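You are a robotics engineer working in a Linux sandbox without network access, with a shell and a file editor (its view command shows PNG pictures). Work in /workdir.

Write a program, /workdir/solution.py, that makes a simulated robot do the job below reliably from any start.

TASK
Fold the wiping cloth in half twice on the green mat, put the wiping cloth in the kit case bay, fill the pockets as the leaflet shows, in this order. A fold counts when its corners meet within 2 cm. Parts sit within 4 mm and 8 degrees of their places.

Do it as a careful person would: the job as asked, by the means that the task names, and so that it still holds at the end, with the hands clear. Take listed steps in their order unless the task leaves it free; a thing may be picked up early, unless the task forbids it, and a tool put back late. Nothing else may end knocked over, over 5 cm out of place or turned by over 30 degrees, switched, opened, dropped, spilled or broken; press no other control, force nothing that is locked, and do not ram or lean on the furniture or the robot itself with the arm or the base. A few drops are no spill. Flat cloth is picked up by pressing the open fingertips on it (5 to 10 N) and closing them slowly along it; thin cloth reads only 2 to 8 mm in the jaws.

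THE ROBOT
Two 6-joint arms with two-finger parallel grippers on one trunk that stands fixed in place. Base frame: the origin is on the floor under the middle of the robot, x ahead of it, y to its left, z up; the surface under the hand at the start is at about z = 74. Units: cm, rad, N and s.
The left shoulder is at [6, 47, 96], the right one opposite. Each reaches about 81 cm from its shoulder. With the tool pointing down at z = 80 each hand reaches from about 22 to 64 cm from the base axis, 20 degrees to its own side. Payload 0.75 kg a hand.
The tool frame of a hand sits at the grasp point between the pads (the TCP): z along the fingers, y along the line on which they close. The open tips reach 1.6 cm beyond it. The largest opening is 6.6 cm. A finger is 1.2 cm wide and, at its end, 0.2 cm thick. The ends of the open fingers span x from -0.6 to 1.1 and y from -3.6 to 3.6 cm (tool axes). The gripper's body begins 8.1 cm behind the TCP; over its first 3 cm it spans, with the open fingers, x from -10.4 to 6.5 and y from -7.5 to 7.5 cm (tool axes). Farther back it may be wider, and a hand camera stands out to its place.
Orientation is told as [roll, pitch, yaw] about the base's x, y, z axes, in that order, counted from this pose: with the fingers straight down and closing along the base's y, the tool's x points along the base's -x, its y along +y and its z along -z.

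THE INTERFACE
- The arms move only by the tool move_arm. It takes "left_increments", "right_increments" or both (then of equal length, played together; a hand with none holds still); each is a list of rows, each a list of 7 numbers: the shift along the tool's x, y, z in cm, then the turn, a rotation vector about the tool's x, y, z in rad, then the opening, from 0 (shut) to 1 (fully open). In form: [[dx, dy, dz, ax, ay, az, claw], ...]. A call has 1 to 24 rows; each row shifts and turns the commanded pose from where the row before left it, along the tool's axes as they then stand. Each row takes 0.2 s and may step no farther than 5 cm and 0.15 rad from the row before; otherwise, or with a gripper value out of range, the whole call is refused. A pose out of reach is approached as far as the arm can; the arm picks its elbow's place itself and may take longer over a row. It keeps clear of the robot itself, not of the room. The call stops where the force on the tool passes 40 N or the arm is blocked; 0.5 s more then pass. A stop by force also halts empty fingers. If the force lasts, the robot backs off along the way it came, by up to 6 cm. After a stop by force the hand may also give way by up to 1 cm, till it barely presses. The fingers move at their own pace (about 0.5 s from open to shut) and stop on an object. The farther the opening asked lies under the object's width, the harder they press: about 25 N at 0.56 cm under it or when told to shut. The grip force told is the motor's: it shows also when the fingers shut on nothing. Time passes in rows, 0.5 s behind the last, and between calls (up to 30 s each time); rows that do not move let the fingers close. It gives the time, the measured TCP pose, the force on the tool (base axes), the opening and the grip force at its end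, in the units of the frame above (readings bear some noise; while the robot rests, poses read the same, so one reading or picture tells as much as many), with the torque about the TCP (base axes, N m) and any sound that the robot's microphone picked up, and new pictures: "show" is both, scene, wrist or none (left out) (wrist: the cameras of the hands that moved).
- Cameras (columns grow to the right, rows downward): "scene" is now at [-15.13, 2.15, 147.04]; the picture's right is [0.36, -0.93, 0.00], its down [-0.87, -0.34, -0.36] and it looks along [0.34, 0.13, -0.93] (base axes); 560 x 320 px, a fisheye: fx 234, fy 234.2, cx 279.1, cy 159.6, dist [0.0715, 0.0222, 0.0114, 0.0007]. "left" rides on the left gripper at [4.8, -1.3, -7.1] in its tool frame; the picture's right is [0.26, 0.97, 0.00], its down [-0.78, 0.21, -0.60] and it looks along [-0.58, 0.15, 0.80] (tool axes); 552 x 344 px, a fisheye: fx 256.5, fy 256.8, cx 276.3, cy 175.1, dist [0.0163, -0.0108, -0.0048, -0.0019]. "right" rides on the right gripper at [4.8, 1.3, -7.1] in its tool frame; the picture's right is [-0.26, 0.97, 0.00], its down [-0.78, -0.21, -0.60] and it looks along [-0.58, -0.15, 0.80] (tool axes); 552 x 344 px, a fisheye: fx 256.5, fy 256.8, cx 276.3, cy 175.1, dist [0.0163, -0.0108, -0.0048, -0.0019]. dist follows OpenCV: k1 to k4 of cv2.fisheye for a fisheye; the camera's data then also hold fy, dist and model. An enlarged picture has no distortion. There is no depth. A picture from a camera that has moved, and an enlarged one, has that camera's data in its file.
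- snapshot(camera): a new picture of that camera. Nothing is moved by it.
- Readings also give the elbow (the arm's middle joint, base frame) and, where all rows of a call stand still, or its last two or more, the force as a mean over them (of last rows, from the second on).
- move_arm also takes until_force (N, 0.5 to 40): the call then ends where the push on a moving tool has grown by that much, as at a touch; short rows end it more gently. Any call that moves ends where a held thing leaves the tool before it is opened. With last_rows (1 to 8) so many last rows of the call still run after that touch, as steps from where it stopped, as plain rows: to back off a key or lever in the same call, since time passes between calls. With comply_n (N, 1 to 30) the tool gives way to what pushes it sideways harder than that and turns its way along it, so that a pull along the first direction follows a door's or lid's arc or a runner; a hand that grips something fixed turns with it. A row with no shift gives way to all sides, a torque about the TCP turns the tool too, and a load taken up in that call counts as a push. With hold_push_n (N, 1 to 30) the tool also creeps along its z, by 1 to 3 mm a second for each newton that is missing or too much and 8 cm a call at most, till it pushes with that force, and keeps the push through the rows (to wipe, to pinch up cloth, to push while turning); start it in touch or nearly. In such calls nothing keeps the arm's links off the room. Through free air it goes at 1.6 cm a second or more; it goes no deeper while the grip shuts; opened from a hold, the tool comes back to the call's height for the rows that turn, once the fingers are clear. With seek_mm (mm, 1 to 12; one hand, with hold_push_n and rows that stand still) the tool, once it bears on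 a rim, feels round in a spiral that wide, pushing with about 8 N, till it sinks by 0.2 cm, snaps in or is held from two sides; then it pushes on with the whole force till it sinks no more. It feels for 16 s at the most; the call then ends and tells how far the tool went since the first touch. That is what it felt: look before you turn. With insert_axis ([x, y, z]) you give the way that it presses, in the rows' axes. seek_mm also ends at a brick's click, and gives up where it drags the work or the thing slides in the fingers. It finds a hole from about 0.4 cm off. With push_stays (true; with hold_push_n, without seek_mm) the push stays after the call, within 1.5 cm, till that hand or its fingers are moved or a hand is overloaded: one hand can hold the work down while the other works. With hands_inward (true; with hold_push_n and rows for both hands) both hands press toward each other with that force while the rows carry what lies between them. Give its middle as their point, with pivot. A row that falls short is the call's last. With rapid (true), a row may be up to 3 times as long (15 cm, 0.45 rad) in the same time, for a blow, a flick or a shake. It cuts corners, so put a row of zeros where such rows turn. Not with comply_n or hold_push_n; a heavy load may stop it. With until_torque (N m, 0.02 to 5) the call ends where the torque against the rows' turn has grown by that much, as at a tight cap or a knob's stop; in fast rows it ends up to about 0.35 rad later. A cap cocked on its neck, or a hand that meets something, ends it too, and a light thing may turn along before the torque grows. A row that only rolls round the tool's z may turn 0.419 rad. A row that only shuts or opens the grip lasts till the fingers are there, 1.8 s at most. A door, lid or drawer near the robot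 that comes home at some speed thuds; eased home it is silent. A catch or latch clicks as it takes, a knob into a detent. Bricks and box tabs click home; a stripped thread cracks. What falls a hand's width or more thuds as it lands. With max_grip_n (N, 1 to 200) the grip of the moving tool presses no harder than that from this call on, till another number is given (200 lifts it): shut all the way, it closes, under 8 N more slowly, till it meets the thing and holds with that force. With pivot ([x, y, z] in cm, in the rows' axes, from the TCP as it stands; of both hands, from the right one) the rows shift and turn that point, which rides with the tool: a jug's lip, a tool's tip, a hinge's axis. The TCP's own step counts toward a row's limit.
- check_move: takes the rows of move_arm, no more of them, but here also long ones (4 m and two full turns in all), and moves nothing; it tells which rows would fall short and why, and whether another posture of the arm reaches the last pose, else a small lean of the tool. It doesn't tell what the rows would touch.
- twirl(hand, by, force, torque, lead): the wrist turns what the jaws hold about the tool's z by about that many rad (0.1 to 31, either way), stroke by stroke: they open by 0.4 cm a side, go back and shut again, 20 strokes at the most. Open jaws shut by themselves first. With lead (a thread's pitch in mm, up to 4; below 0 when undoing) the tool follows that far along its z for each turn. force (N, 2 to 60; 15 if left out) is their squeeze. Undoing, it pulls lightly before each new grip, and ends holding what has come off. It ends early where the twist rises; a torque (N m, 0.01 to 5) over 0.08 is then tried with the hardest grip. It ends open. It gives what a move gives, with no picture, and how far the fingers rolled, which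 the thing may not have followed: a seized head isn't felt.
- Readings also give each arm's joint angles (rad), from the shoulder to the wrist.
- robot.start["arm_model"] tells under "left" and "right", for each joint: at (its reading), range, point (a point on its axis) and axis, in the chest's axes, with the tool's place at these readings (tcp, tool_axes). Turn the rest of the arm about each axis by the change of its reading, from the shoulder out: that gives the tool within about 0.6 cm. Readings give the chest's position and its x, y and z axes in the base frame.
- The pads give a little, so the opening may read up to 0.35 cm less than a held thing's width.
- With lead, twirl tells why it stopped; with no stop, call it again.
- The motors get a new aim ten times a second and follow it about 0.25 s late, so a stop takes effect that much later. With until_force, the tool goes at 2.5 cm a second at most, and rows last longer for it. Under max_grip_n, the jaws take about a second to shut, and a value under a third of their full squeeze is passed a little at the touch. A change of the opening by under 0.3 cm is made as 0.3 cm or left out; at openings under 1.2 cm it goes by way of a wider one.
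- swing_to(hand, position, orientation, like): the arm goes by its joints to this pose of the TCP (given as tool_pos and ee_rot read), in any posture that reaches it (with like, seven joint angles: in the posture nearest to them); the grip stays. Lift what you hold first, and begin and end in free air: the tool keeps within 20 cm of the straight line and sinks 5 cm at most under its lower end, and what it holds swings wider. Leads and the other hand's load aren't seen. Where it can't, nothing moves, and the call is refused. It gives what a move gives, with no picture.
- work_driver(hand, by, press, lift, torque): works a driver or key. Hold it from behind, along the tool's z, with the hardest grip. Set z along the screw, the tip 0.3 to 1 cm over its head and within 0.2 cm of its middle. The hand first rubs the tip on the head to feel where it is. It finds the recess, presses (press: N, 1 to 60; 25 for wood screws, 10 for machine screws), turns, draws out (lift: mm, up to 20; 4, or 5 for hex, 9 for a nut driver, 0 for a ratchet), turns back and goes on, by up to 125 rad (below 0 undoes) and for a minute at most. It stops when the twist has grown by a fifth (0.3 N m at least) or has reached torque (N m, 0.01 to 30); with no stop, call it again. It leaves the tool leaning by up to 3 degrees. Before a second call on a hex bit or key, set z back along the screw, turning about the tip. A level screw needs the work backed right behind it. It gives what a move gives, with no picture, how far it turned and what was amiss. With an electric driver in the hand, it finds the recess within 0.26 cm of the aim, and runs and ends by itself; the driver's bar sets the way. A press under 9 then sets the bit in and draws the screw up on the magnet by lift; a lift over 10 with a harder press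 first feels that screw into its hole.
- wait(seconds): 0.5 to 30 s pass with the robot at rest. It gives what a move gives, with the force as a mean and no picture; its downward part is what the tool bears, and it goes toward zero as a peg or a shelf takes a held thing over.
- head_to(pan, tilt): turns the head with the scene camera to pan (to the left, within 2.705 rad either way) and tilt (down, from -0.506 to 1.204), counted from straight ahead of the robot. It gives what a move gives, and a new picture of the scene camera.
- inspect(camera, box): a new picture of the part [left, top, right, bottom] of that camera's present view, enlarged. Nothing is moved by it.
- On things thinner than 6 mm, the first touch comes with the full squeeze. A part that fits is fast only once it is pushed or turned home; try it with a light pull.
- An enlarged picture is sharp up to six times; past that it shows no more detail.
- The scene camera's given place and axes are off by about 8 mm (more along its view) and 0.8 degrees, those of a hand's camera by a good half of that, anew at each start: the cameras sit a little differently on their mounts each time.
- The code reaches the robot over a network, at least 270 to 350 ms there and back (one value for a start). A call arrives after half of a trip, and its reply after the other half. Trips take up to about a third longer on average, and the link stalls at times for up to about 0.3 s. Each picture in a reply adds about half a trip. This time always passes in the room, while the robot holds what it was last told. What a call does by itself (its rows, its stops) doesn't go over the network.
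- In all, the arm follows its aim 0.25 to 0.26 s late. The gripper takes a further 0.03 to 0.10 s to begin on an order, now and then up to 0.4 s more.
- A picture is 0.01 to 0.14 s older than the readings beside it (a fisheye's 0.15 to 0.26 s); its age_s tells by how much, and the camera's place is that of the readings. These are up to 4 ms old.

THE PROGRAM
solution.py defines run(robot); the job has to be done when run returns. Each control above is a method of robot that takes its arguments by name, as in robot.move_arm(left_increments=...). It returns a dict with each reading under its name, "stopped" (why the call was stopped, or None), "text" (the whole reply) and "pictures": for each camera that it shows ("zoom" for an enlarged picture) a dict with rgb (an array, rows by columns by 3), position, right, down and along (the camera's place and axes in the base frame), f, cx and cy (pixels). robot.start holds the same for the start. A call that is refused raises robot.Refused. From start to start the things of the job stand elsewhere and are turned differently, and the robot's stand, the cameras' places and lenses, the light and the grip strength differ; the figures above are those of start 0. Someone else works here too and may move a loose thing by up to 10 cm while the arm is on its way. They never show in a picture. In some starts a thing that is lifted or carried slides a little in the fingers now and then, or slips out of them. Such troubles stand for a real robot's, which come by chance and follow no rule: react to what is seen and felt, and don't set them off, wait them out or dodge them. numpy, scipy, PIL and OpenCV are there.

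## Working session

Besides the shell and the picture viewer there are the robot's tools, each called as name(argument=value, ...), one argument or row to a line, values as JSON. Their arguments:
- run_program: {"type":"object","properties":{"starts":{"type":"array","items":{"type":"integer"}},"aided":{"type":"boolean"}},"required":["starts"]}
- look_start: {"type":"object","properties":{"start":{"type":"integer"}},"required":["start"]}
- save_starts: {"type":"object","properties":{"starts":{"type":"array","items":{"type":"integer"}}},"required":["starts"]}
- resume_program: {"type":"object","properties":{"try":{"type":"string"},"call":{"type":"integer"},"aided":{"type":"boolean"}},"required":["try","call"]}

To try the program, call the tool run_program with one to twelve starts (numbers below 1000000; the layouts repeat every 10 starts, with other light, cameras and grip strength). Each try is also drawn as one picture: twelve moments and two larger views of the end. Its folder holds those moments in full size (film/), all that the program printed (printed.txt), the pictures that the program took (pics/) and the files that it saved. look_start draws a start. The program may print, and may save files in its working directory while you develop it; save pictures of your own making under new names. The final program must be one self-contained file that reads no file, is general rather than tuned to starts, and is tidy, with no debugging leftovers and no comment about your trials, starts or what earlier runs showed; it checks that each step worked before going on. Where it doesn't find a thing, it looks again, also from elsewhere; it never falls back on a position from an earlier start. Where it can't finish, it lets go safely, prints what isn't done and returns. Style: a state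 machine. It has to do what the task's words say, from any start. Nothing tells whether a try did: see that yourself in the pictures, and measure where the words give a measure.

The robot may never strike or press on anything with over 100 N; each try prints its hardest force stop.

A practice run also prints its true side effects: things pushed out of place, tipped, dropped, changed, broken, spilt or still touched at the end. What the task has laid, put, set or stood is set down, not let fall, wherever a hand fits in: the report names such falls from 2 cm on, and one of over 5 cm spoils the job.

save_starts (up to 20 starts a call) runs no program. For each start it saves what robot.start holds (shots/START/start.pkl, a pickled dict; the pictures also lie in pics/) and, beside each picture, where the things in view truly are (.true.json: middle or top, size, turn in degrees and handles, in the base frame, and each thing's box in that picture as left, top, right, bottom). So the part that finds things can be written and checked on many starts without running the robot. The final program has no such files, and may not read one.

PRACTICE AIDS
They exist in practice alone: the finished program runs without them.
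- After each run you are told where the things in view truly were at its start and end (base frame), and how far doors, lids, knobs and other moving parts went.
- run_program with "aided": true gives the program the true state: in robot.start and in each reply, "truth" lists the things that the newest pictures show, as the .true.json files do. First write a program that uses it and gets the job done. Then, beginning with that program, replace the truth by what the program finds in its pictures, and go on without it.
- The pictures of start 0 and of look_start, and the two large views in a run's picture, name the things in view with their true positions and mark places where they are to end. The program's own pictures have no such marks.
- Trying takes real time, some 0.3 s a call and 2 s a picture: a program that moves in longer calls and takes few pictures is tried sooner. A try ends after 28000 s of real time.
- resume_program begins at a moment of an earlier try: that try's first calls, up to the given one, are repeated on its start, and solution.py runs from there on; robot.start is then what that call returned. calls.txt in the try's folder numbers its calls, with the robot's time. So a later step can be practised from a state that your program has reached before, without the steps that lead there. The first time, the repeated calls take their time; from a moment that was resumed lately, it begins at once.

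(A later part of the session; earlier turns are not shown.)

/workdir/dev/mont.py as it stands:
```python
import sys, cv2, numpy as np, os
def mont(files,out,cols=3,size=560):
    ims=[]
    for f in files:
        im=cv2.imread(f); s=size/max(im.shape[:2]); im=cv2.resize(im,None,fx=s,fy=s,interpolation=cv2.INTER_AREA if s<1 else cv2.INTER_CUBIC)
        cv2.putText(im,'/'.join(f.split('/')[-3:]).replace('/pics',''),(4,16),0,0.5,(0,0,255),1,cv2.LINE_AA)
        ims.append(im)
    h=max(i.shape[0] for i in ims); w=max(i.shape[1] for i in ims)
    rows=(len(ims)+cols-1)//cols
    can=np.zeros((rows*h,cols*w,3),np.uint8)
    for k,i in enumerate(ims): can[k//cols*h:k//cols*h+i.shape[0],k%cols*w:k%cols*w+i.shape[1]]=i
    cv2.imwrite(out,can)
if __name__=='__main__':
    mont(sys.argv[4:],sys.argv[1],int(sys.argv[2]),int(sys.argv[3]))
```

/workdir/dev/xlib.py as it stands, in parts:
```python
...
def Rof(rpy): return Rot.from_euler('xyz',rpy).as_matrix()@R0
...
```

View /workdir/view/a.png

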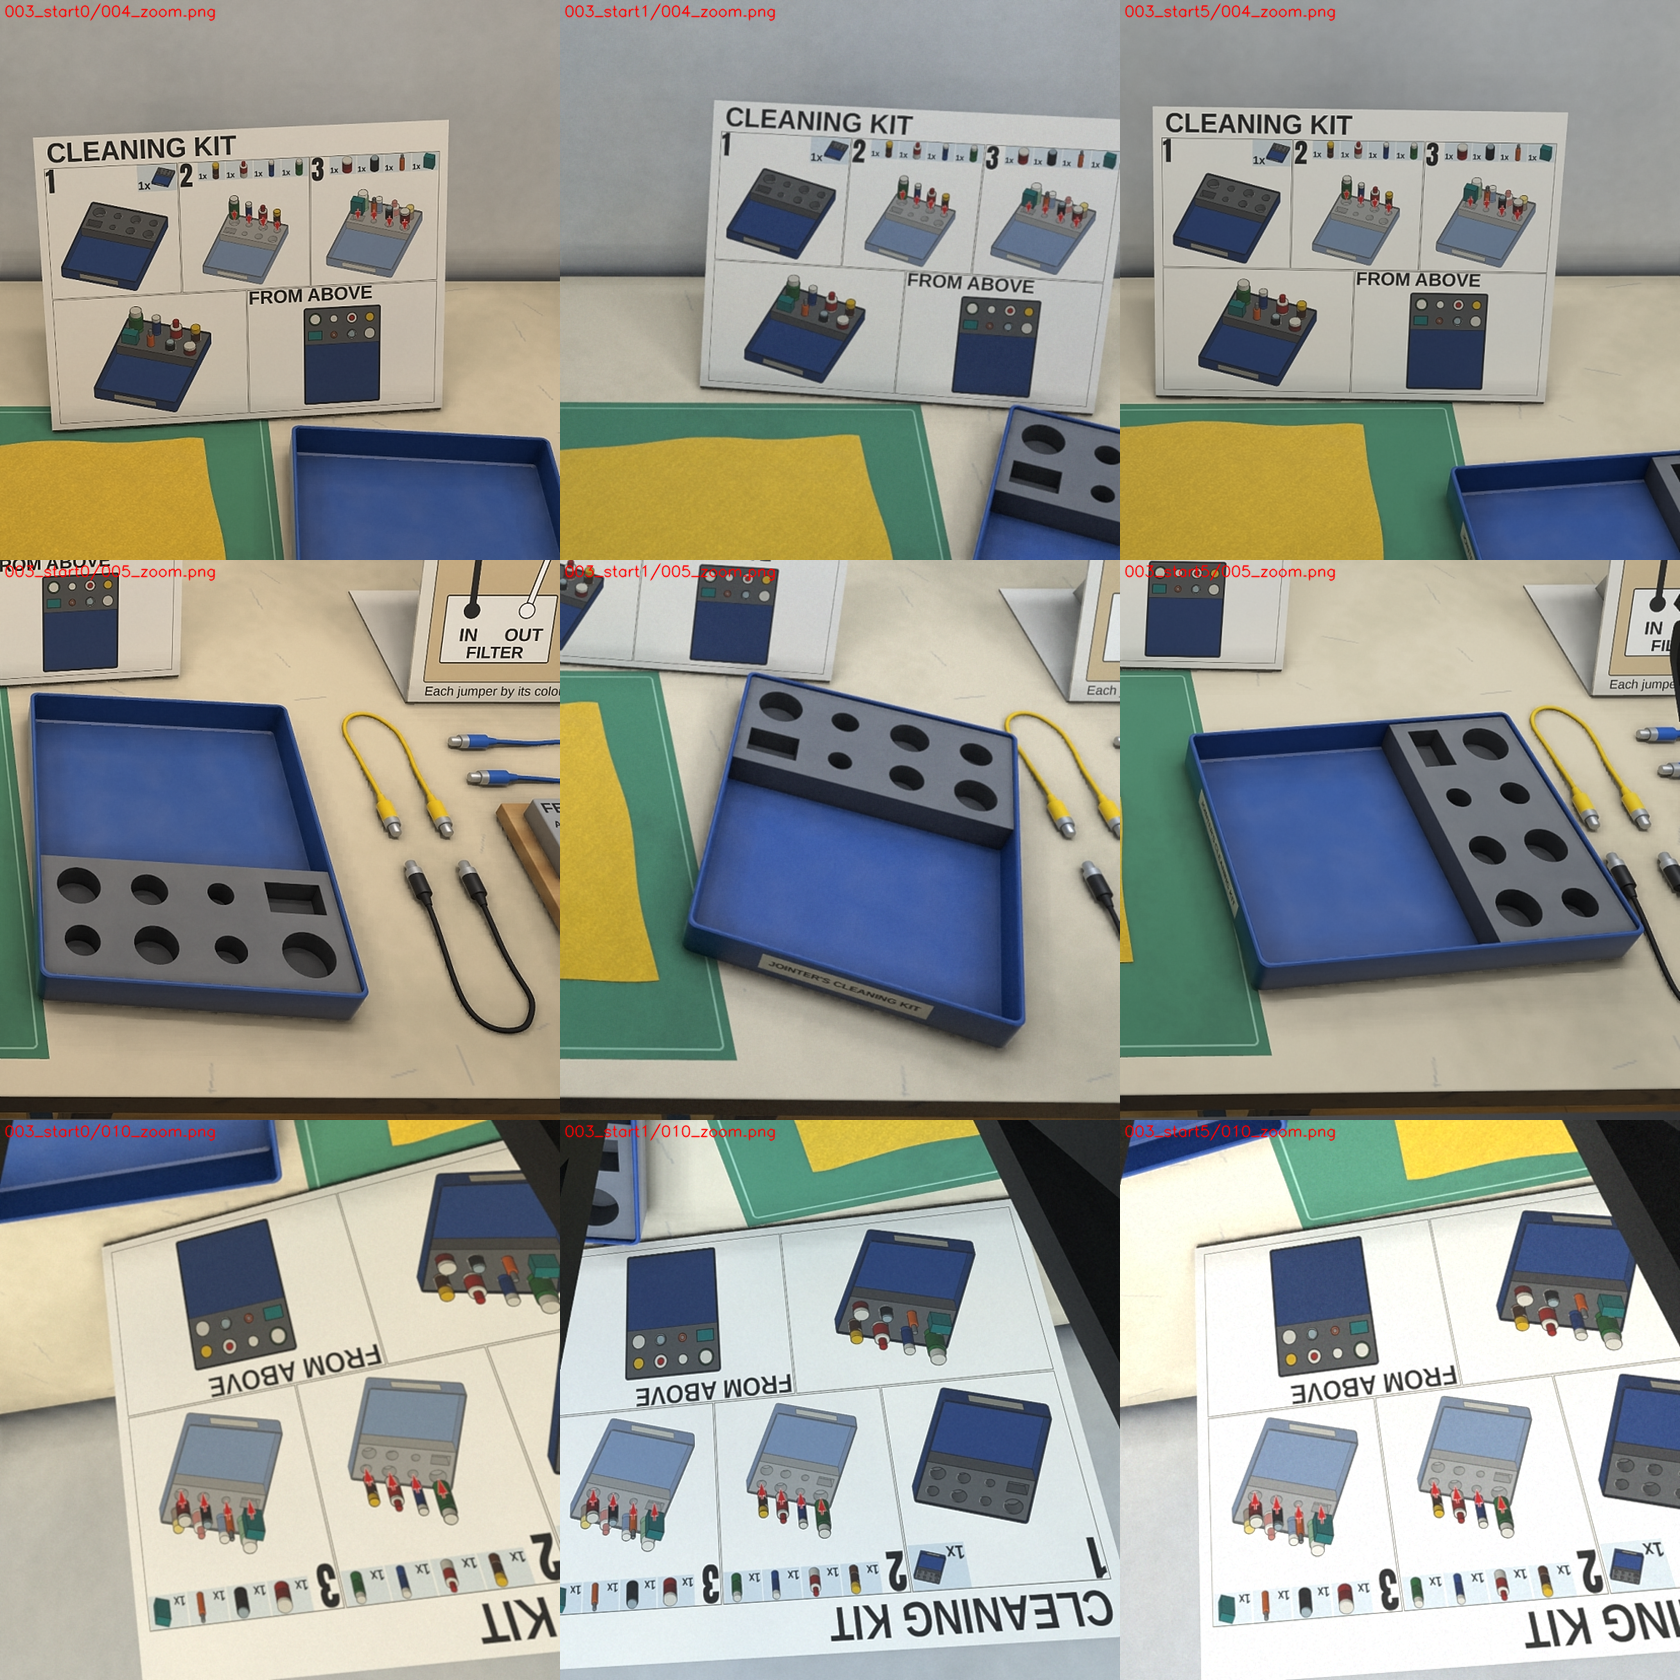

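```bash
cd /workdir; python3 dev/mont.py view/a.png 3 500 runs/004_start0/pics/{048,049,050,053,099,102}_zoom.png; cat runs/004_start0/pics/048_zoom.json runs/004_start0/pics/049_zoom.json; python3 -c "
import pickle
L=pickle.load(open('runs/004_start0/log.pkl','rb'))
print(L[5]['r']['text'][:300]); print(list(L[5]['r'].keys())); print(L[5]['pics'].keys())"
```

```text
{"position": [31.0, -10.54, 106.26], "right": [0.2582, 0.9659, -0.0203], "down": [0.7836, -0.1971, 0.5892], "along": [0.5651, -0.1681, -0.8078], "f": 128.7, "cx": 275.8, "cy": 275.8, "age_s": 0.188}{"position": [31.0, -10.55, 106.25], "right": [0.2583, 0.9658, -0.0206], "down": [0.7837, -0.197, 0.5891], "along": [0.5649, -0.1683, -0.8078], "f": 476.7, "cx": 279.2, "cy": 276.1, "age_s": 0.199}t: 8.4
left_tool_pos: [30.31, 50.04, 107.46]
left_ee_rot: [-0.003, 0.018, -0.001]
left_force: [3.7, 0.2, 1.7]
left_torque: [0.0, -0.06, 0.04]
left_finger_gap: 6.6
left_grip_force: 0.1
left_joint angles: [-0.124, -0.363, 0.0, 1.892, 0.0, 1.632, -0.127]
left_elbow: [0.91, 46.39, 126.2]
right_tool_pos:
['stopped', 'text', 't', 'left_tool_pos', 'left_ee_rot', 'left_force', 'left_torque', 'left_finger_gap', 'left_grip_force', 'left_joint angles', 'left_elbow', 'right_tool_pos', 'right_ee_rot', 'right_force', 'right_torque', 'right_finger_gap', 'right_grip_force', 'right_joint angles', 'right_elbow', "right joints allow a turn about the tool's z of", 'chest position', 'chest axes', 'head pan, tilt', 'truth']
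dict_keys(['right'])
```

View /workdir/view/a.png

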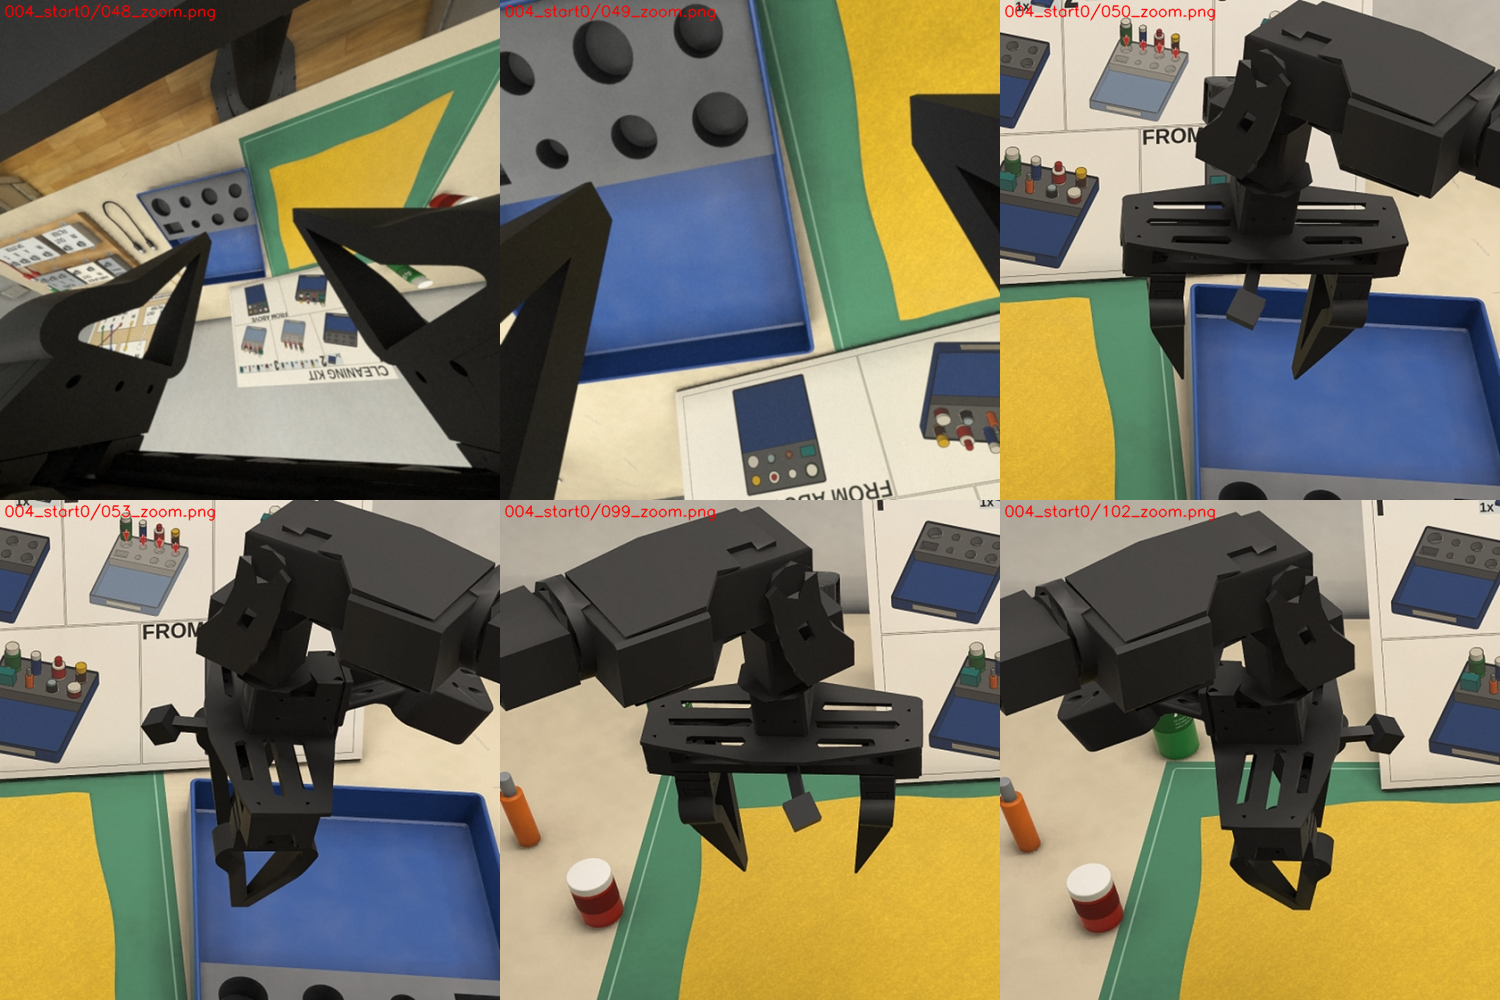

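```bash
cd /workdir; cat > dev/kin.py <<'E'
import numpy as np
from scipy.spatial.transform import Rotation as Rot
def rx(a): c,s=np.cos(a),np.sin(a); return np.array([[1,0,0],[0,c,-s],[0,s,c]])
def ry(a): c,s=np.cos(a),np.sin(a); return np.array([[c,0,s],[0,1,0],[-s,0,c]])
def rz(a): c,s=np.cos(a),np.sin(a); return np.array([[c,-s,0],[s,c,0],[0,0,1]])
SH={'left':np.array([6,47,96.]),'right':np.array([6,-47,96.])}
SG={'left':-1,'right':1}
LU=np.hypot(30,6); AU=np.arctan2(6,30); LF=30.; LT=19.97
def fk(h,q):
    "q: 6 generic angles (yaw about +z, shoulder, elbow, roll, pitch, roll)"
    R1=rz(q[0])@ry(q[1]); e=SH[h]+R1@[6,0,30]; R2=R1@ry(q[2]); w=e+R2@[0,0,LF]
    R=R2@rz(q[3])@ry(q[4])@rz(q[5]); return w+R@[0,0,LT],R,e,w
def ik(h,p,R):
    w=p-R[:,2]*LT-SH[h]; yaw=np.arctan2(w[1],w[0]); r=np.hypot(w[0],w[1]); d=np.hypot(r,w[2])
    c=(d*d-LU*LU-LF*LF)/(2*LU*LF); b=np.arccos(np.clip(c,-1,1))
    a=np.arctan2(r,w[2])-np.arctan2(LF*np.sin(b),LU+LF*np.cos(b))
    q1=a-AU; q2=b+AU
    M=(rz(yaw)@ry(q1+q2)).T@R
    q4=np.arccos(np.clip(M[2,2],-1,1)); q3=np.arctan2(M[1,2],M[0,2]); q5=np.arctan2(M[2,1],-M[2,0])
    return np.array([yaw,q1,q2,q3,q4,q5])
def gen(h,j):
    s=SG[h]; return np.array([s*j[0],j[1],j[3],s*j[4],j[5],s*j[6]])
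E
cat > dev/a1.py <<'E'
import pickle,sys; sys.path.insert(0,'dev')
from kin import *
from xlib import Rof
np.set_printoptions(precision=2,suppress=True,linewidth=200)
for run in ('004_start0','004_start1'):
  L=pickle.load(open(f'runs/{run}/log.pkl','rb'))
  for h in ('right',):
    prev=None
    for e in L:
        if e['name']!='move_arm' or h+'_increments' not in e['kw']: continue
        r=e['r']; q=gen(h,r[h+'_joint angles']); p,R=np.array(r[h+'_tool_pos']),Rof(r[h+'_ee_rot'])
        qi=ik(h,p,R); qc=ik(h,*e['cmd'][h])
        if prev is None: prev=qc
        if e['n']<30 or run.endswith('0'): print(e['n'],'q',q,'ikerr',np.round((qi-q)*1000).astype(int),'err',np.round((q-qc)*1000).astype(int),'dcmd',np.round((qc-prev)*1000).astype(int)); prev=qc
E
python3 dev/a1.py
```

```text
6 q [ 0.61 -0.2   1.99  0.    1.35  0.61] ikerr [-1 -1  1  0 -1 -1] err [-5 -7  7  0  3 -3] dcmd [0 0 0 0 0 0]
7 q [0.86 0.36 1.3  0.   1.5  0.86] ikerr [ 0 -3  2 -2 -3  1] err [-2  1 21  0 -1 -5] dcmd [ 246  552 -707    0  156  246]
8 q [1.01 0.53 1.29 0.   1.35 1.01] ikerr [ 0 -1  2 -1 -2  1] err [-4  6  7  0 10 -7] dcmd [ 154  165    3    0 -168  154]
9 q [1.01 0.53 1.29 0.   1.34 0.22] ikerr [ 1 -2  4 -1 -2  1] err [-2  9  5  0  3  7] dcmd [   0    0    0    0    0 -800]
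10 q [1.02 0.54 1.28 0.   1.33 1.81] ikerr [ 1 -1  1  0  2  1] err [ 0 11  4  0 -1 -8] dcmd [   0    0    0    0    0 1600]
11 q [ 1.02  0.54  1.28 -0.    1.34 -0.48] ikerr [ 0 -3  3  1 -1  1] err [ 0 13  4 -3  1  8] dcmd [    0     0     0     0     0 -2300]
12 q [ 1.01  0.34  1.7   0.01  0.75 -0.02] ikerr [ 0  0  3 -1 -3  2] err [ -5  43  -9  12  12 -17] dcmd [   0 -232  431    0 -598  484]
13 q [ 0.9   0.36  1.7  -0.01  0.51  0.01] ikerr [ 0 -3  1  1  0  0] err [  7   7  13 -10  12   9] dcmd [-126   61  -25    0 -236    0]
14 q [ 0.61  0.44  1.38  0.    1.33 -0.29] ikerr [ 1 -2  2 -1  0  2] err [  1   3  22   3 -13   1] dcmd [-285   85 -332    0  847 -294]
15 q [ 0.47  0.5   1.22 -0.    1.44 -1.53] ikerr [ 0 -3  1  1  1 -1] err [ 2  6 19 -3 -5  9] dcmd [ -142    51  -152     0   100 -1242]
16 q [ 0.4  -0.04  2.05 -0.    1.15  0.39] ikerr [-1 -1  2 -1  0  1] err [ 8 30 -6 -3  4  1] dcmd [ -71 -555  857    0 -302 1929]
17 q [ 0.39 -0.04  2.06 -0.    1.15  1.39] ikerr [ 0 -1  3  0 -2  0] err [ 2 27 -2 -3  4 -1] dcmd [   0    0    0    0    0 1000]
18 q [ 0.78 -0.05  2.09  0.    1.11  0.79] ikerr [-1 -2  1 -1  0  0] err [-5  6  4  2  5  2] dcmd [ 393    6   30    0  -36 -607]
19 q [0.86 0.35 1.31 0.   1.49 0.86] ikerr [ 1  0  0 -2  1  1] err [ -3  -5  31   2 -12  -3] dcmd [  77  418 -811    0  394   77]
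20 q [0.86 0.36 1.29 0.   1.5  0.86] ikerr [ 0 -3  3 -1 -2  1] err [-1  1 17  2 -4 -2] dcmd [-2  2 -4  0  1 -2]
21 q [0.86 0.37 1.29 0.   1.5  0.86] ikerr [ 0 -1  1 -2  0  1] err [ 1  3 17  2 -6  0] dcmd [-2  2 -4  0  1 -2]
22 q [0.86 0.37 1.28 0.   1.51 0.86] ikerr [ 0 -2  2 -2 -1  0] err [ 2  3 14  2 -2  2] dcmd [-2  2 -4  0  1 -2]
23 q [0.85 0.38 1.27 0.   1.51 0.85] ikerr [ 1 -2  3  0 -2  2] err [ 1  1 18  2 -4  3] dcmd [ -5   7 -11   0   4  -5]
24 q [0.85 0.38 1.27 0.   1.51 0.85] ikerr [ 1 -3  3  0 -1  1] err [-4 10  5  2  0 -2] dcmd [ 5 -7 11  0 -4  5]
25 q [0.86 0.38 1.27 0.   1.51 0.86] ikerr [ 0 -2  2 -2 -1  1] err [-2 18 -4  2  4 -3] dcmd [ 5 -7 11  0 -4  5]
26 q [0.86 0.38 1.28 0.   1.51 0.86] ikerr [ 0 -2  2 -2 -1  1] err [-2 18  0  2  2 -3] dcmd [0 0 0 0 0 0]
27 q [0.86 0.38 1.28 0.   1.51 0.86] ikerr [ 1 -2  3 -2 -1  1] err [-2 18  0  2  2 -3] dcmd [0 0 0 0 0 0]
28 q [0.86 0.38 1.28 0.   1.51 0.86] ikerr [ 1 -2  1 -2  1  1] err [-2 18 10  2 -3 -3] dcmd [ 0 -1 -9  0 10  0]
29 q [0.86 0.38 1.27 0.   1.52 0.86] ikerr [ 0 -3  4 -2 -3  1] err [-2 19 12  2 -3 -3] dcmd [ 0 -1 -9  0 10  0]
30 q [0.86 0.38 1.26 0.   1.53 0.86] ikerr [ 1 -3  3 -1 -2  2] err [-2 19 13  2 -4 -3] dcmd [ 0  0 -9  0 10  0]
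31 q [0.86 0.38 1.26 0.   1.53 0.86] ikerr [ 1 -3  2 -2 -2  0] err [-2 19  4  2  4 -2] dcmd [  0   0   9   0 -10   0]
32 q [0.86 0.38 1.27 0.   1.52 0.86] ikerr [ 1 -2  2 -2 -1  1] err [-2 18 -2  2  3 -2] dcmd [  0   1   9   0 -10   0]
33 q [0.86 0.38 1.28 0.   1.51 0.86] ikerr [ 1 -1  1 -2 -1  1] err [-2 16  0  2  4 -2] dcmd [  0   1   9   0 -10   0]
34 q [0.86 0.38 1.28 0.   1.51 0.86] ikerr [ 0 -3  3 -2 -3  2] err [-2  9 13  2 -1 -2] dcmd [  4   8 -13   0   5   4]
35 q [0.87 0.38 1.27 0.   1.51 0.87] ikerr [ 0 -2  2 -1 -3  2] err [-4  3 17  2 -3 -4] dcmd [  4   9 -13   0   5   4]
36 q [0.87 0.38 1.27 0.   1.51 0.87] ikerr [ 1 -2  4 -2 -3  2] err [ 1 11  2  2  1  1] dcmd [-4 -9 13  0 -5 -4]
37 q [0.86 0.38 1.28 0.   1.51 0.87] ikerr [ 0 -2  2 -2  0  1] err [ 2 20 -2  2  4  4] dcmd [-4 -8 13  0 -5 -4]
42 q [0.86 0.38 1.28 0.   1.51 2.43] ikerr [ 1 -1  3  0  0  0] err [ 0 20  1  0  2 -6] dcmd [   0    0    0    0    0 1570]
44 q [-0.04 -0.37  1.9  -0.    1.64 -0.03] ikerr [ 1 -1  2  1 -1  0] err [ 5 20  1 -2  3  9] dcmd [ -904  -751   619     0   132 -2474]
6 q [ 0.61 -0.19  1.99  0.    1.36  0.61] ikerr [-1 -2  3  1 -2 -1] err [-7  0  0  2 10 -5] dcmd [0 0 0 0 0 0]
7 q [0.86 0.36 1.29 0.   1.5  0.86] ikerr [ 0 -1  1 -1 -1  1] err [-3  4 15  3 -3 -2] dcmd [ 246  552 -707    0  156  246]
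8 q [1.01 0.54 1.28 0.   1.35 1.01] ikerr [ 1 -2  2 -1  0  2] err [-4 11  2  3 10 -4] dcmd [ 154  165    3    0 -168  154]
9 q [1.01 0.54 1.28 0.   1.34 0.22] ikerr [ 1 -3  4 -1 -1  1] err [-2 13  0  3  4  6] dcmd [   0    0    0    0    0 -800]
10 q [1.01 0.54 1.28 0.   1.34 1.81] ikerr [ 1 -2  2  0  1  2] err [ -2  14   0   3   4 -10] dcmd [   0    0    0    0    0 1600]
11 q [ 1.02  0.54  1.28  0.    1.34 -0.48] ikerr [-1 -2  2  1 -2  0] err [ 0 14  2  3  3  8] dcmd [    0     0     0     0     0 -2300]
12 q [ 1.01  0.34  1.71  0.01  0.75 -0.01] ikerr [ 0 -2  4  1 -3 -1] err [ -5  45  -7   7  12 -10] dcmd [   0 -232  431    0 -598  484]
13 q [ 0.9   0.36  1.7  -0.01  0.51  0.  ] ikerr [ 0 -3  2 -1 -1  2] err [ 5  5 15 -7 10  3] dcmd [-126   61  -25    0 -236    0]
14 q [ 0.61  0.44  1.38  0.    1.33 -0.29] ikerr [ 0 -2  1  0  1  1] err [  3   1  20   3 -13   3] dcmd [-285   85 -332    0  847 -294]
15 q [ 0.47  0.5   1.22 -0.    1.44 -1.53] ikerr [ 0 -3  3  1 -1  0] err [ 4  6 13 -2 -5  9] dcmd [ -142    51  -152     0   100 -1242]
16 q [ 0.4  -0.03  2.05 -0.    1.15  0.39] ikerr [ 1 -1  1 -1 -1  1] err [ 6 35 -7 -2  8 -3] dcmd [ -71 -555  857    0 -302 1929]
17 q [ 0.39 -0.04  2.06 -0.    1.15  1.39] ikerr [ 1 -1  1 -1 -1  2] err [ 2 30 -2 -2  4 -1] dcmd [   0    0    0    0    0 1000]
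18 q [ 0.78 -0.05  2.09  0.    1.11  0.79] ikerr [ 2  1  0 -1  1  2] err [-7  7  3  0  5  4] dcmd [ 393    6   30    0  -36 -607]
19 q [0.86 0.36 1.3  0.   1.5  0.86] ikerr [ 1 -2  1 -2 -1  1] err [-5 -1 21  0 -5 -3] dcmd [  77  418 -811    0  394   77]
20 q [0.86 0.36 1.28 0.   1.5  0.86] ikerr [ 1 -1  1 -2  0  1] err [-4  3 10  0 -1 -2] dcmd [-2  2 -4  0  1 -2]
21 q [0.86 0.37 1.28 0.   1.51 0.86] ikerr [ 1 -1  2 -2  0  1] err [-2  3 10  0 -1  0] dcmd [-2  2 -4  0  1 -2]
22 q [0.86 0.37 1.28 0.   1.51 0.86] ikerr [ 1 -1  2 -2 -1  1] err [ 0  1 14  0 -2  2] dcmd [-2  2 -4  0  1 -2]
23 q [0.85 0.37 1.27 0.   1.51 0.85] ikerr [ 0 -1 -1 -2  1  2] err [ 3  0 15  0 -2  3] dcmd [ -5   7 -11   0   4  -5]
24 q [0.85 0.38 1.27 0.   1.51 0.85] ikerr [ 2 -1  0 -2  2  2] err [-4  8  2  0  2 -2] dcmd [ 5 -7 11  0 -4  5]
25 q [0.86 0.38 1.28 0.   1.51 0.86] ikerr [-1 -2  3 -2 -1  1] err [-3 16 -2  0  4 -3] dcmd [ 5 -7 11  0 -4  5]
26 q [0.86 0.38 1.28 0.   1.51 0.86] ikerr [ 0 -3  3 -2 -2  2] err [-3 16  0  0  4 -3] dcmd [0 0 0 0 0 0]
27 q [0.86 0.38 1.28 0.   1.51 0.86] ikerr [ 0 -3  4 -2 -3  2] err [-3 16  0  0  4 -3] dcmd [0 0 0 0 0 0]
28 q [0.86 0.38 1.28 0.   1.51 0.86] ikerr [ 0 -2  3 -1  0  2] err [-2 16  9  0 -6 -2] dcmd [ 0 -1 -9  0 10  0]
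29 q [0.86 0.38 1.27 0.   1.52 0.86] ikerr [ 0 -2  2 -2  1  2] err [-2 17 14  0 -5 -2] dcmd [ 0 -1 -9  0 10  0]
```

```bash
cd /workdir; cat > dev/vis0.py <<'E'
import numpy as np, cv2, json
from scipy.spatial.transform import Rotation as Rot
from scipy import ndimage as ndi
from scipy.optimize import least_squares
class Cam:
    def __init__(s,d,rgb=None):
        s.pos=np.array(d['position'],float); R=np.array([d['right'],d['down'],d['along']],float).T
        u,_,v=np.linalg.svd(R); s.R=u@v
        s.f=np.array([d['f'],d.get('fy',d['f'])]); s.c=np.array([d['cx'],d['cy']]); s.k=d.get('dist'); s.rgb=rgb
    def moved(s,x):
        import copy; c=copy.copy(s); c.pos=s.pos+x[:3]; c.R=Rot.from_rotvec(x[3:6]).as_matrix()@s.R; return c
    def proj(s,P):
        d=(np.asarray(P,float)-s.pos)@s.R
        if s.k is None: return s.c+s.f*d[...,:2]/np.maximum(d[...,2:],1e-3)
        r=np.hypot(d[...,0],d[...,1])+1e-12; t=np.arctan2(r,d[...,2]); t2=t*t; k=s.k
        return s.c+s.f*d[...,:2]*(t*(1+t2*(k[0]+t2*(k[1]+t2*(k[2]+t2*k[3]))))/r)[...,None]
    def ray(s,uv):
        m=(np.asarray(uv,float)-s.c)/s.f
        if s.k is None: d=np.concatenate([m,np.ones_like(m[...,:1])],-1)
        else:
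            td=np.hypot(m[...,0],m[...,1])+1e-12; t=td.copy(); k=s.k
            for _ in range(12): t2=t*t; t=td/(1+t2*(k[0]+t2*(k[1]+t2*(k[2]+t2*k[3]))))
            d=np.concatenate([m*(np.sin(t)/td)[...,None],np.cos(t)[...,None]],-1)
        return d/np.linalg.norm(d,axis=-1,keepdims=True)@s.R.T
    def hit(s,uv,z):
        d=s.ray(uv); return s.pos+d*((z-s.pos[2])/d[...,2:])
def load(f): return Cam(json.load(open(f.replace('.png','.json'))),cv2.imread(f)[:,:,::-1].copy())
def green(rgb):
    a=rgb.astype(np.float32); return (a[...,1]-a[...,0])/(a.sum(-1)+60)*3
def seg(a,b,n):
    t=(np.arange(n)[:,None]+.5)/n; a=np.array(a,float);b=np.array(b,float); return a+(b-a)*t, np.tile((b-a)/np.linalg.norm(b-a),(n,1))
def matmodel(c):
    c=np.array(c,float); C=c+22*np.array([[-1,-1,0],[1,-1,0],[1,1,0],[-1,1,0]]); P,T=zip(*[seg(C[i],C[(i+1)%4],60) for i in range(4)]); P=np.vstack(P);T=np.vstack(T)
    return P,T,np.cross([0,0,1],T)
def measure(cam,F,bad,P,T,N,w,thr):
    uv=cam.proj(P); t=cam.proj(P+T*.05)-uv; t/=np.linalg.norm(t,axis=1,keepdims=True); n=t[:,::-1]*[1,-1]
    n*=np.sign(((cam.proj(P+N*.05)-uv)*n).sum(1))[:,None]
    s=np.arange(-w-2,w+2.1,.5); G=uv[:,None]+n[:,None]*s[None,:,None]
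    pr=ndi.map_coordinates(F,[G[...,1],G[...,0]],order=1,cval=0); b=ndi.map_coordinates(bad,[G[...,1],G[...,0]],order=1,cval=1)
    g=ndi.gaussian_filter1d(pr,2,axis=1,order=1)*2
    g[ndi.maximum_filter1d(b,11,axis=1)>0]=0
    lo=ndi.minimum_filter1d(pr,17,axis=1)
    k=np.clip(g.argmax(1),1,len(s)-2); i=np.arange(len(P)); a,b0,c=g[i,k-1],g[i,k],g[i,k+1]
    ok=(b0>thr)&(a>0)&(c>0)&(((P-cam.pos)@cam.R[:,2])>0.3*np.linalg.norm(P-cam.pos,axis=1))
    off=s[k]+.25*(a-c)/np.minimum(a-2*b0+c,-1e-9)
    return uv+n*off[:,None],n,ok
def fitmat(cam,c,ws=(30,20,10,5,3,3)):
    P,T,N=matmodel(c); a=cam.rgb.astype(np.float32); F=green(cam.rgb)
    yel=((a[...,0]-a[...,2])/(a.sum(-1)+30)>0.25); blue=(a[...,2]-a[...,1])/(a.sum(-1)+30)>0.08
    bad=((a.max(-1)<55)|yel|blue).astype(np.float32); x=np.zeros(6)
    for w in ws:
        m,n,ok=measure(cam.moved(x),F,bad,P,T,N,w,0.05)
        if ok.sum()<10: return None
        f=lambda x:np.r_[((cam.moved(x).proj(P[ok])-m[ok])*n[ok]).sum(1),x[:3]/1.5*.3,x[3:]/.08*.3]
        r=least_squares(f,x,loss='soft_l1' if w>10 else 'cauchy',f_scale=max(.4,w/10)); x=r.x
    res=f(x)[:-6]; J=r.jac; cov=np.linalg.inv(J.T@J)*.09
    return x,ok.reshape(4,-1).sum(1),np.median(np.abs(res)),np.sqrt(np.diag(cov))
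E
cat > dev/a2.py <<'E'
import pickle,sys,glob; sys.path.insert(0,'dev')
from kin import *; from vis0 import *
from xlib import Rof
np.set_printoptions(precision=2,suppress=True,linewidth=200)
out={}
for run,c in (('004_start0',[48.5,10,74]),('004_start1',[48.5,0,74]),('004_start5',[48.5,0,74])):
  L=pickle.load(open(f'runs/{run}/log.pkl','rb'))
  cam=load(f'runs/{run}/pics/004_zoom.png'); r=fitmat(cam,c); print(run,'scene',r[0][:3],np.degrees(r[0][3:]),r[1:3],r[3][:3])
  for h in ('right','left'):
    fs=sorted(glob.glob(f'runs/{run}/pics/*_{h}.png'))[1:]; es=[e for e in L if h in e['pics']]
    for f,e in zip(fs,es):
        cam=load(f); r=fitmat(cam,c)
        if r is None: continue
        x=r[0]; p,R=np.array(e['r'][h+'_tool_pos']),Rof(e['r'][h+'_ee_rot']); D=Rot.from_rotvec(x[3:]).as_matrix()
        ptrue=cam.pos+x[:3]+D@(p-cam.pos)
        out.setdefault((run,h),[]).append((p,R,cam.pos,cam.R,x,r[3],r[2],r[1]))
        if run!='004_start5' and r[3][:3].max()<.3: print(h[0],e['n'],'q',gen(h,e['r'][h+'_joint angles']),'dtcp',ptrue-p,'rot',np.degrees(x[3:]).round(1),'tool',(R.T@np.degrees(x[3:])).round(1),r[1],'%.2f'%r[2],r[3][:3].max().round(2))
pickle.dump(out,open('dev/cal.pkl','wb'))
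E
python3 dev/a2.py
```

```text
004_start0 scene [0.02 0.31 1.05] [0.24 0.39 0.37] (array([44, 27, 57, 60]), np.float64(0.0448932087185317)) [0.03 0.08 0.03]
r 8 q [1.01 0.53 1.29 0.   1.35 1.01] dtcp [1.59 0.39 2.4 ] rot [-1.4  0.8 -0.9] tool [1.4 0.8 0.9] [48 28 21  7] 0.08 0.08
r 9 q [1.01 0.53 1.29 0.   1.34 0.22] dtcp [0.87 1.57 1.46] rot [-1.7  1.4 -2.6] tool [0.1 2.2 2.5] [12 41 34 24] 0.15 0.09
r 10 q [1.02 0.54 1.28 0.   1.33 1.81] dtcp [ 0.86 -0.49  1.42] rot [1.6 1.1 1.2] tool [-0.4  1.9 -1.2] [35  5  0 14] 0.08 0.24
r 11 q [ 1.02  0.54  1.28 -0.    1.34 -0.48] dtcp [0.54 1.06 0.92] rot [-0.5  2.  -3. ] tool [-2.   0.6  3. ] [40 20 56 56] 0.12 0.06
r 12 q [ 1.01  0.34  1.7   0.01  0.75 -0.02] dtcp [0.8  0.72 0.71] rot [-1.4  2.1  0.9] tool [-1.3  2.3 -0.4] [39 30 44 18] 0.12 0.06
r 13 q [ 0.9   0.36  1.7  -0.01  0.51  0.01] dtcp [0.03 0.83 1.09] rot [-1.3  2.2  0.3] tool [-1.   2.4  0.2] [33 38 35 25] 0.18 0.06
r 14 q [ 0.61  0.44  1.38  0.    1.33 -0.29] dtcp [1.83 2.76 1.62] rot [0.9 0.7 0.7] tool [-1.1 -0.3 -0.7] [ 0 37 26 28] 0.12 0.16
r 15 q [ 0.47  0.5   1.22 -0.    1.44 -1.53] dtcp [ 1.83 -0.11  1.5 ] rot [ 0.5  2.3 -1.1] tool [-1.9 -1.4  1.1] [ 3  7 53 56] 0.07 0.09Traceback (most recent call last):
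  File "/workdir/dev/a2.py", line 14, in <module>
    x=r[0]; p,R=np.array(e['r'][h+'_tool_pos']),Rof(e['r'][h+'_ee_rot']); D=Rot.from_rotvec(x[3:]).as_matrix()
                         ~~~~~~^^^^^^^^^^^^^^^
KeyError: 'right_tool_pos'
```

```bash
cd /workdir; sed -i "s/es=\[e for e in L if h in e\['pics'\]\]/es=[e for e in L if h in e['pics'] and h+'_tool_pos' in e['r']]/; s/and r\[3\]\[:3\].max()<.3/and r[3][:3].max()<.12/" dev/a2.py; python3 dev/a2.py; cat > dev/a3.py <<'E'
import sys,glob; sys.path.insert(0,'dev')
from vis0 import *
ims=[]
for f in sorted(glob.glob('runs/004_start0/pics/*_right.png'))[2:11]:
    cam=load(f); r=fitmat(cam,[48.5,10,74]); im=cam.rgb[:,:,::-1].copy(); P,_,_=matmodel([48.5,10,74])
    for c,col in ((cam,(0,0,255)),(cam.moved(r[0]),(255,0,255))):
        for u in c.proj(P): cv2.circle(im,tuple(np.int32(u.round())),1,col,-1)
    ims.append(im)
cv2.imwrite('view/a.png',np.vstack([np.hstack(ims[i:i+3]) for i in (0,3,6)]))
E
python3 dev/a3.py
```

```text
004_start0 scene [0.02 0.31 1.05] [0.24 0.39 0.37] (array([44, 27, 57, 60]), np.float64(0.0448932087185317)) [0.03 0.08 0.03]
r 8 q [1.01 0.53 1.29 0.   1.35 1.01] dtcp [1.59 0.39 2.4 ] rot [-1.4  0.8 -0.9] tool [1.4 0.8 0.9] [48 28 21  7] 0.08 0.08
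r 9 q [1.01 0.53 1.29 0.   1.34 0.22] dtcp [0.87 1.57 1.46] rot [-1.7  1.4 -2.6] tool [0.1 2.2 2.5] [12 41 34 24] 0.15 0.09
r 11 q [ 1.02  0.54  1.28 -0.    1.34 -0.48] dtcp [0.54 1.06 0.92] rot [-0.5  2.  -3. ] tool [-2.   0.6  3. ] [40 20 56 56] 0.12 0.06
r 12 q [ 1.01  0.34  1.7   0.01  0.75 -0.02] dtcp [0.8  0.72 0.71] rot [-1.4  2.1  0.9] tool [-1.3  2.3 -0.4] [39 30 44 18] 0.12 0.06
r 13 q [ 0.9   0.36  1.7  -0.01  0.51  0.01] dtcp [0.03 0.83 1.09] rot [-1.3  2.2  0.3] tool [-1.   2.4  0.2] [33 38 35 25] 0.18 0.06
r 15 q [ 0.47  0.5   1.22 -0.    1.44 -1.53] dtcp [ 1.83 -0.11  1.5 ] rot [ 0.5  2.3 -1.1] tool [-1.9 -1.4  1.1] [ 3  7 53 56] 0.07 0.09
l 49 q [-1.01  0.54  1.29 -0.    1.34 -1.81] dtcp [0.18 0.58 0.07] rot [-1.5 -1.3 -2.4] tool [2.  0.1 2.4] [37 24 47 30] 0.12 0.08
l 53 q [-0.61  0.44  1.37 -0.01  1.34  0.29] dtcp [-0.68 -1.16 -0.51] rot [-0.6 -2.3  0.3] tool [-1.4 -1.9 -0.3] [28 17 31 29] 0.06 0.05
l 54 q [-0.47  0.49  1.22 -0.    1.44  1.53] dtcp [-0.18  0.18 -0.43] rot [ 1.4 -0.8  2.9] tool [-0.2  1.5 -2.9] [27 28 32 37] 0.08 0.06
004_start1 scene [ 0.33 -0.28  0.1 ] [0.28 0.39 0.6 ] (array([46, 57, 60, 60]), np.float64(0.042725863510071835)) [0.02 0.06 0.03]
r 7 q [0.86 0.36 1.29 0.   1.5  0.86] dtcp [-1.31 -0.93  1.22] rot [ 1.5 -0.1  0.1] tool [-1.5 -0.1 -0.1] [48 31 39  5] 0.07 0.07
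r 8 q [1.01 0.54 1.28 0.   1.35 1.01] dtcp [-0.15 -0.33  2.39] rot [ 1.6  0.  -0.1] tool [-1.6  0.   0.1] [40 42 37 27] 0.06 0.06
r 9 q [1.01 0.54 1.28 0.   1.34 0.22] dtcp [-0.83  0.05  0.94] rot [ 1.5  0.1 -2.7] tool [-1.2 -0.9  2.7] [35 36 36 41] 0.05 0.06
r 10 q [1.01 0.54 1.28 0.   1.34 1.81] dtcp [-0.43  1.04  0.9 ] rot [1.3 0.4 0.2] tool [-0.6  1.2 -0.3] [37 14  0 27] 0.07 0.1
r 11 q [ 1.02  0.54  1.28  0.    1.34 -0.48] dtcp [-0.44 -0.4   0.97] rot [ 1.7  0.2 -2.8] tool [-0.4 -1.7  2.8] [33 40 45 42] 0.07 0.04
r 12 q [ 1.01  0.34  1.71  0.01  0.75 -0.01] dtcp [-0.79 -0.54  0.7 ] rot [-0.1  0.4  1.5] tool [-0.8  0.3 -1.3] [35 37 46 32] 0.07 0.04
r 13 q [ 0.9   0.36  1.7  -0.01  0.51  0.  ] dtcp [-2.43 -0.49  0.61] rot [-0.4  0.7  1. ] tool [-0.8  0.7 -0.6] [30 55 56 16] 0.07 0.06
r 15 q [ 0.47  0.5   1.22 -0.    1.44 -1.53] dtcp [-0.21 -0.32  0.97] rot [ 2.1 -0.5 -2.5] tool [ 1.3 -1.7  2.5] [39 30 50 36] 0.06 0.07
r 19 q [0.86 0.36 1.3  0.   1.5  0.86] dtcp [-1.44 -0.13  0.64] rot [ 1.4 -0.1  0.2] tool [-1.4 -0.1 -0.2] [48 32 38  6] 0.06 0.07
l 47 q [-1.01  0.53  1.3  -0.    1.34 -1.01] dtcp [0.78 1.39 1.14] rot [ 2.3  0.5 -0.3] tool [-2.3  0.5  0.3] [10 44 52 19] 0.10 0.07
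l 48 q [-1.01  0.53  1.29 -0.    1.33 -0.22] dtcp [ 0.3   0.8  -0.03] rot [ 2.3 -0.1  1.4] tool [-1.7  1.6 -1.4] [34 37 42 30] 0.06 0.07
l 50 q [-1.01  0.54  1.29  0.    1.33  0.48] dtcp [0.43 0.67 0.01] rot [ 1.8 -0.4  1.6] tool [-0.5  1.8 -1.6] [32 38 32 45] 0.06 0.04
l 51 q [-1.01  0.33  1.71 -0.    0.74  0.01] dtcp [ 0.27  0.72 -0.37] rot [ 3.4  0.4 -2. ] tool [-0.7  3.1  2.4] [34 36 40 23] 0.07 0.05
l 52 q [-0.89  0.36  1.7   0.    0.51 -0.  ] dtcp [-1.01  0.39 -0.33] rot [ 3.4  0.9 -1.4] tool [-0.4  3.2  1.9] [43 50 29 18] 0.08 0.06
l 54 q [-0.47  0.5   1.21  0.01  1.45  1.53] dtcp [ 0.25  0.39 -0.09] rot [ 1.   0.4 -0.2] tool [0.8 0.7 0.2] [30 29 45 41] 0.07 0.08
004_start5 scene [ 0.57 -0.11  0.26] [-0.44  0.52 -0.78] (array([20, 39, 60, 60]), np.float64(0.04538694572159855)) [0.02 0.07 0.03]
```

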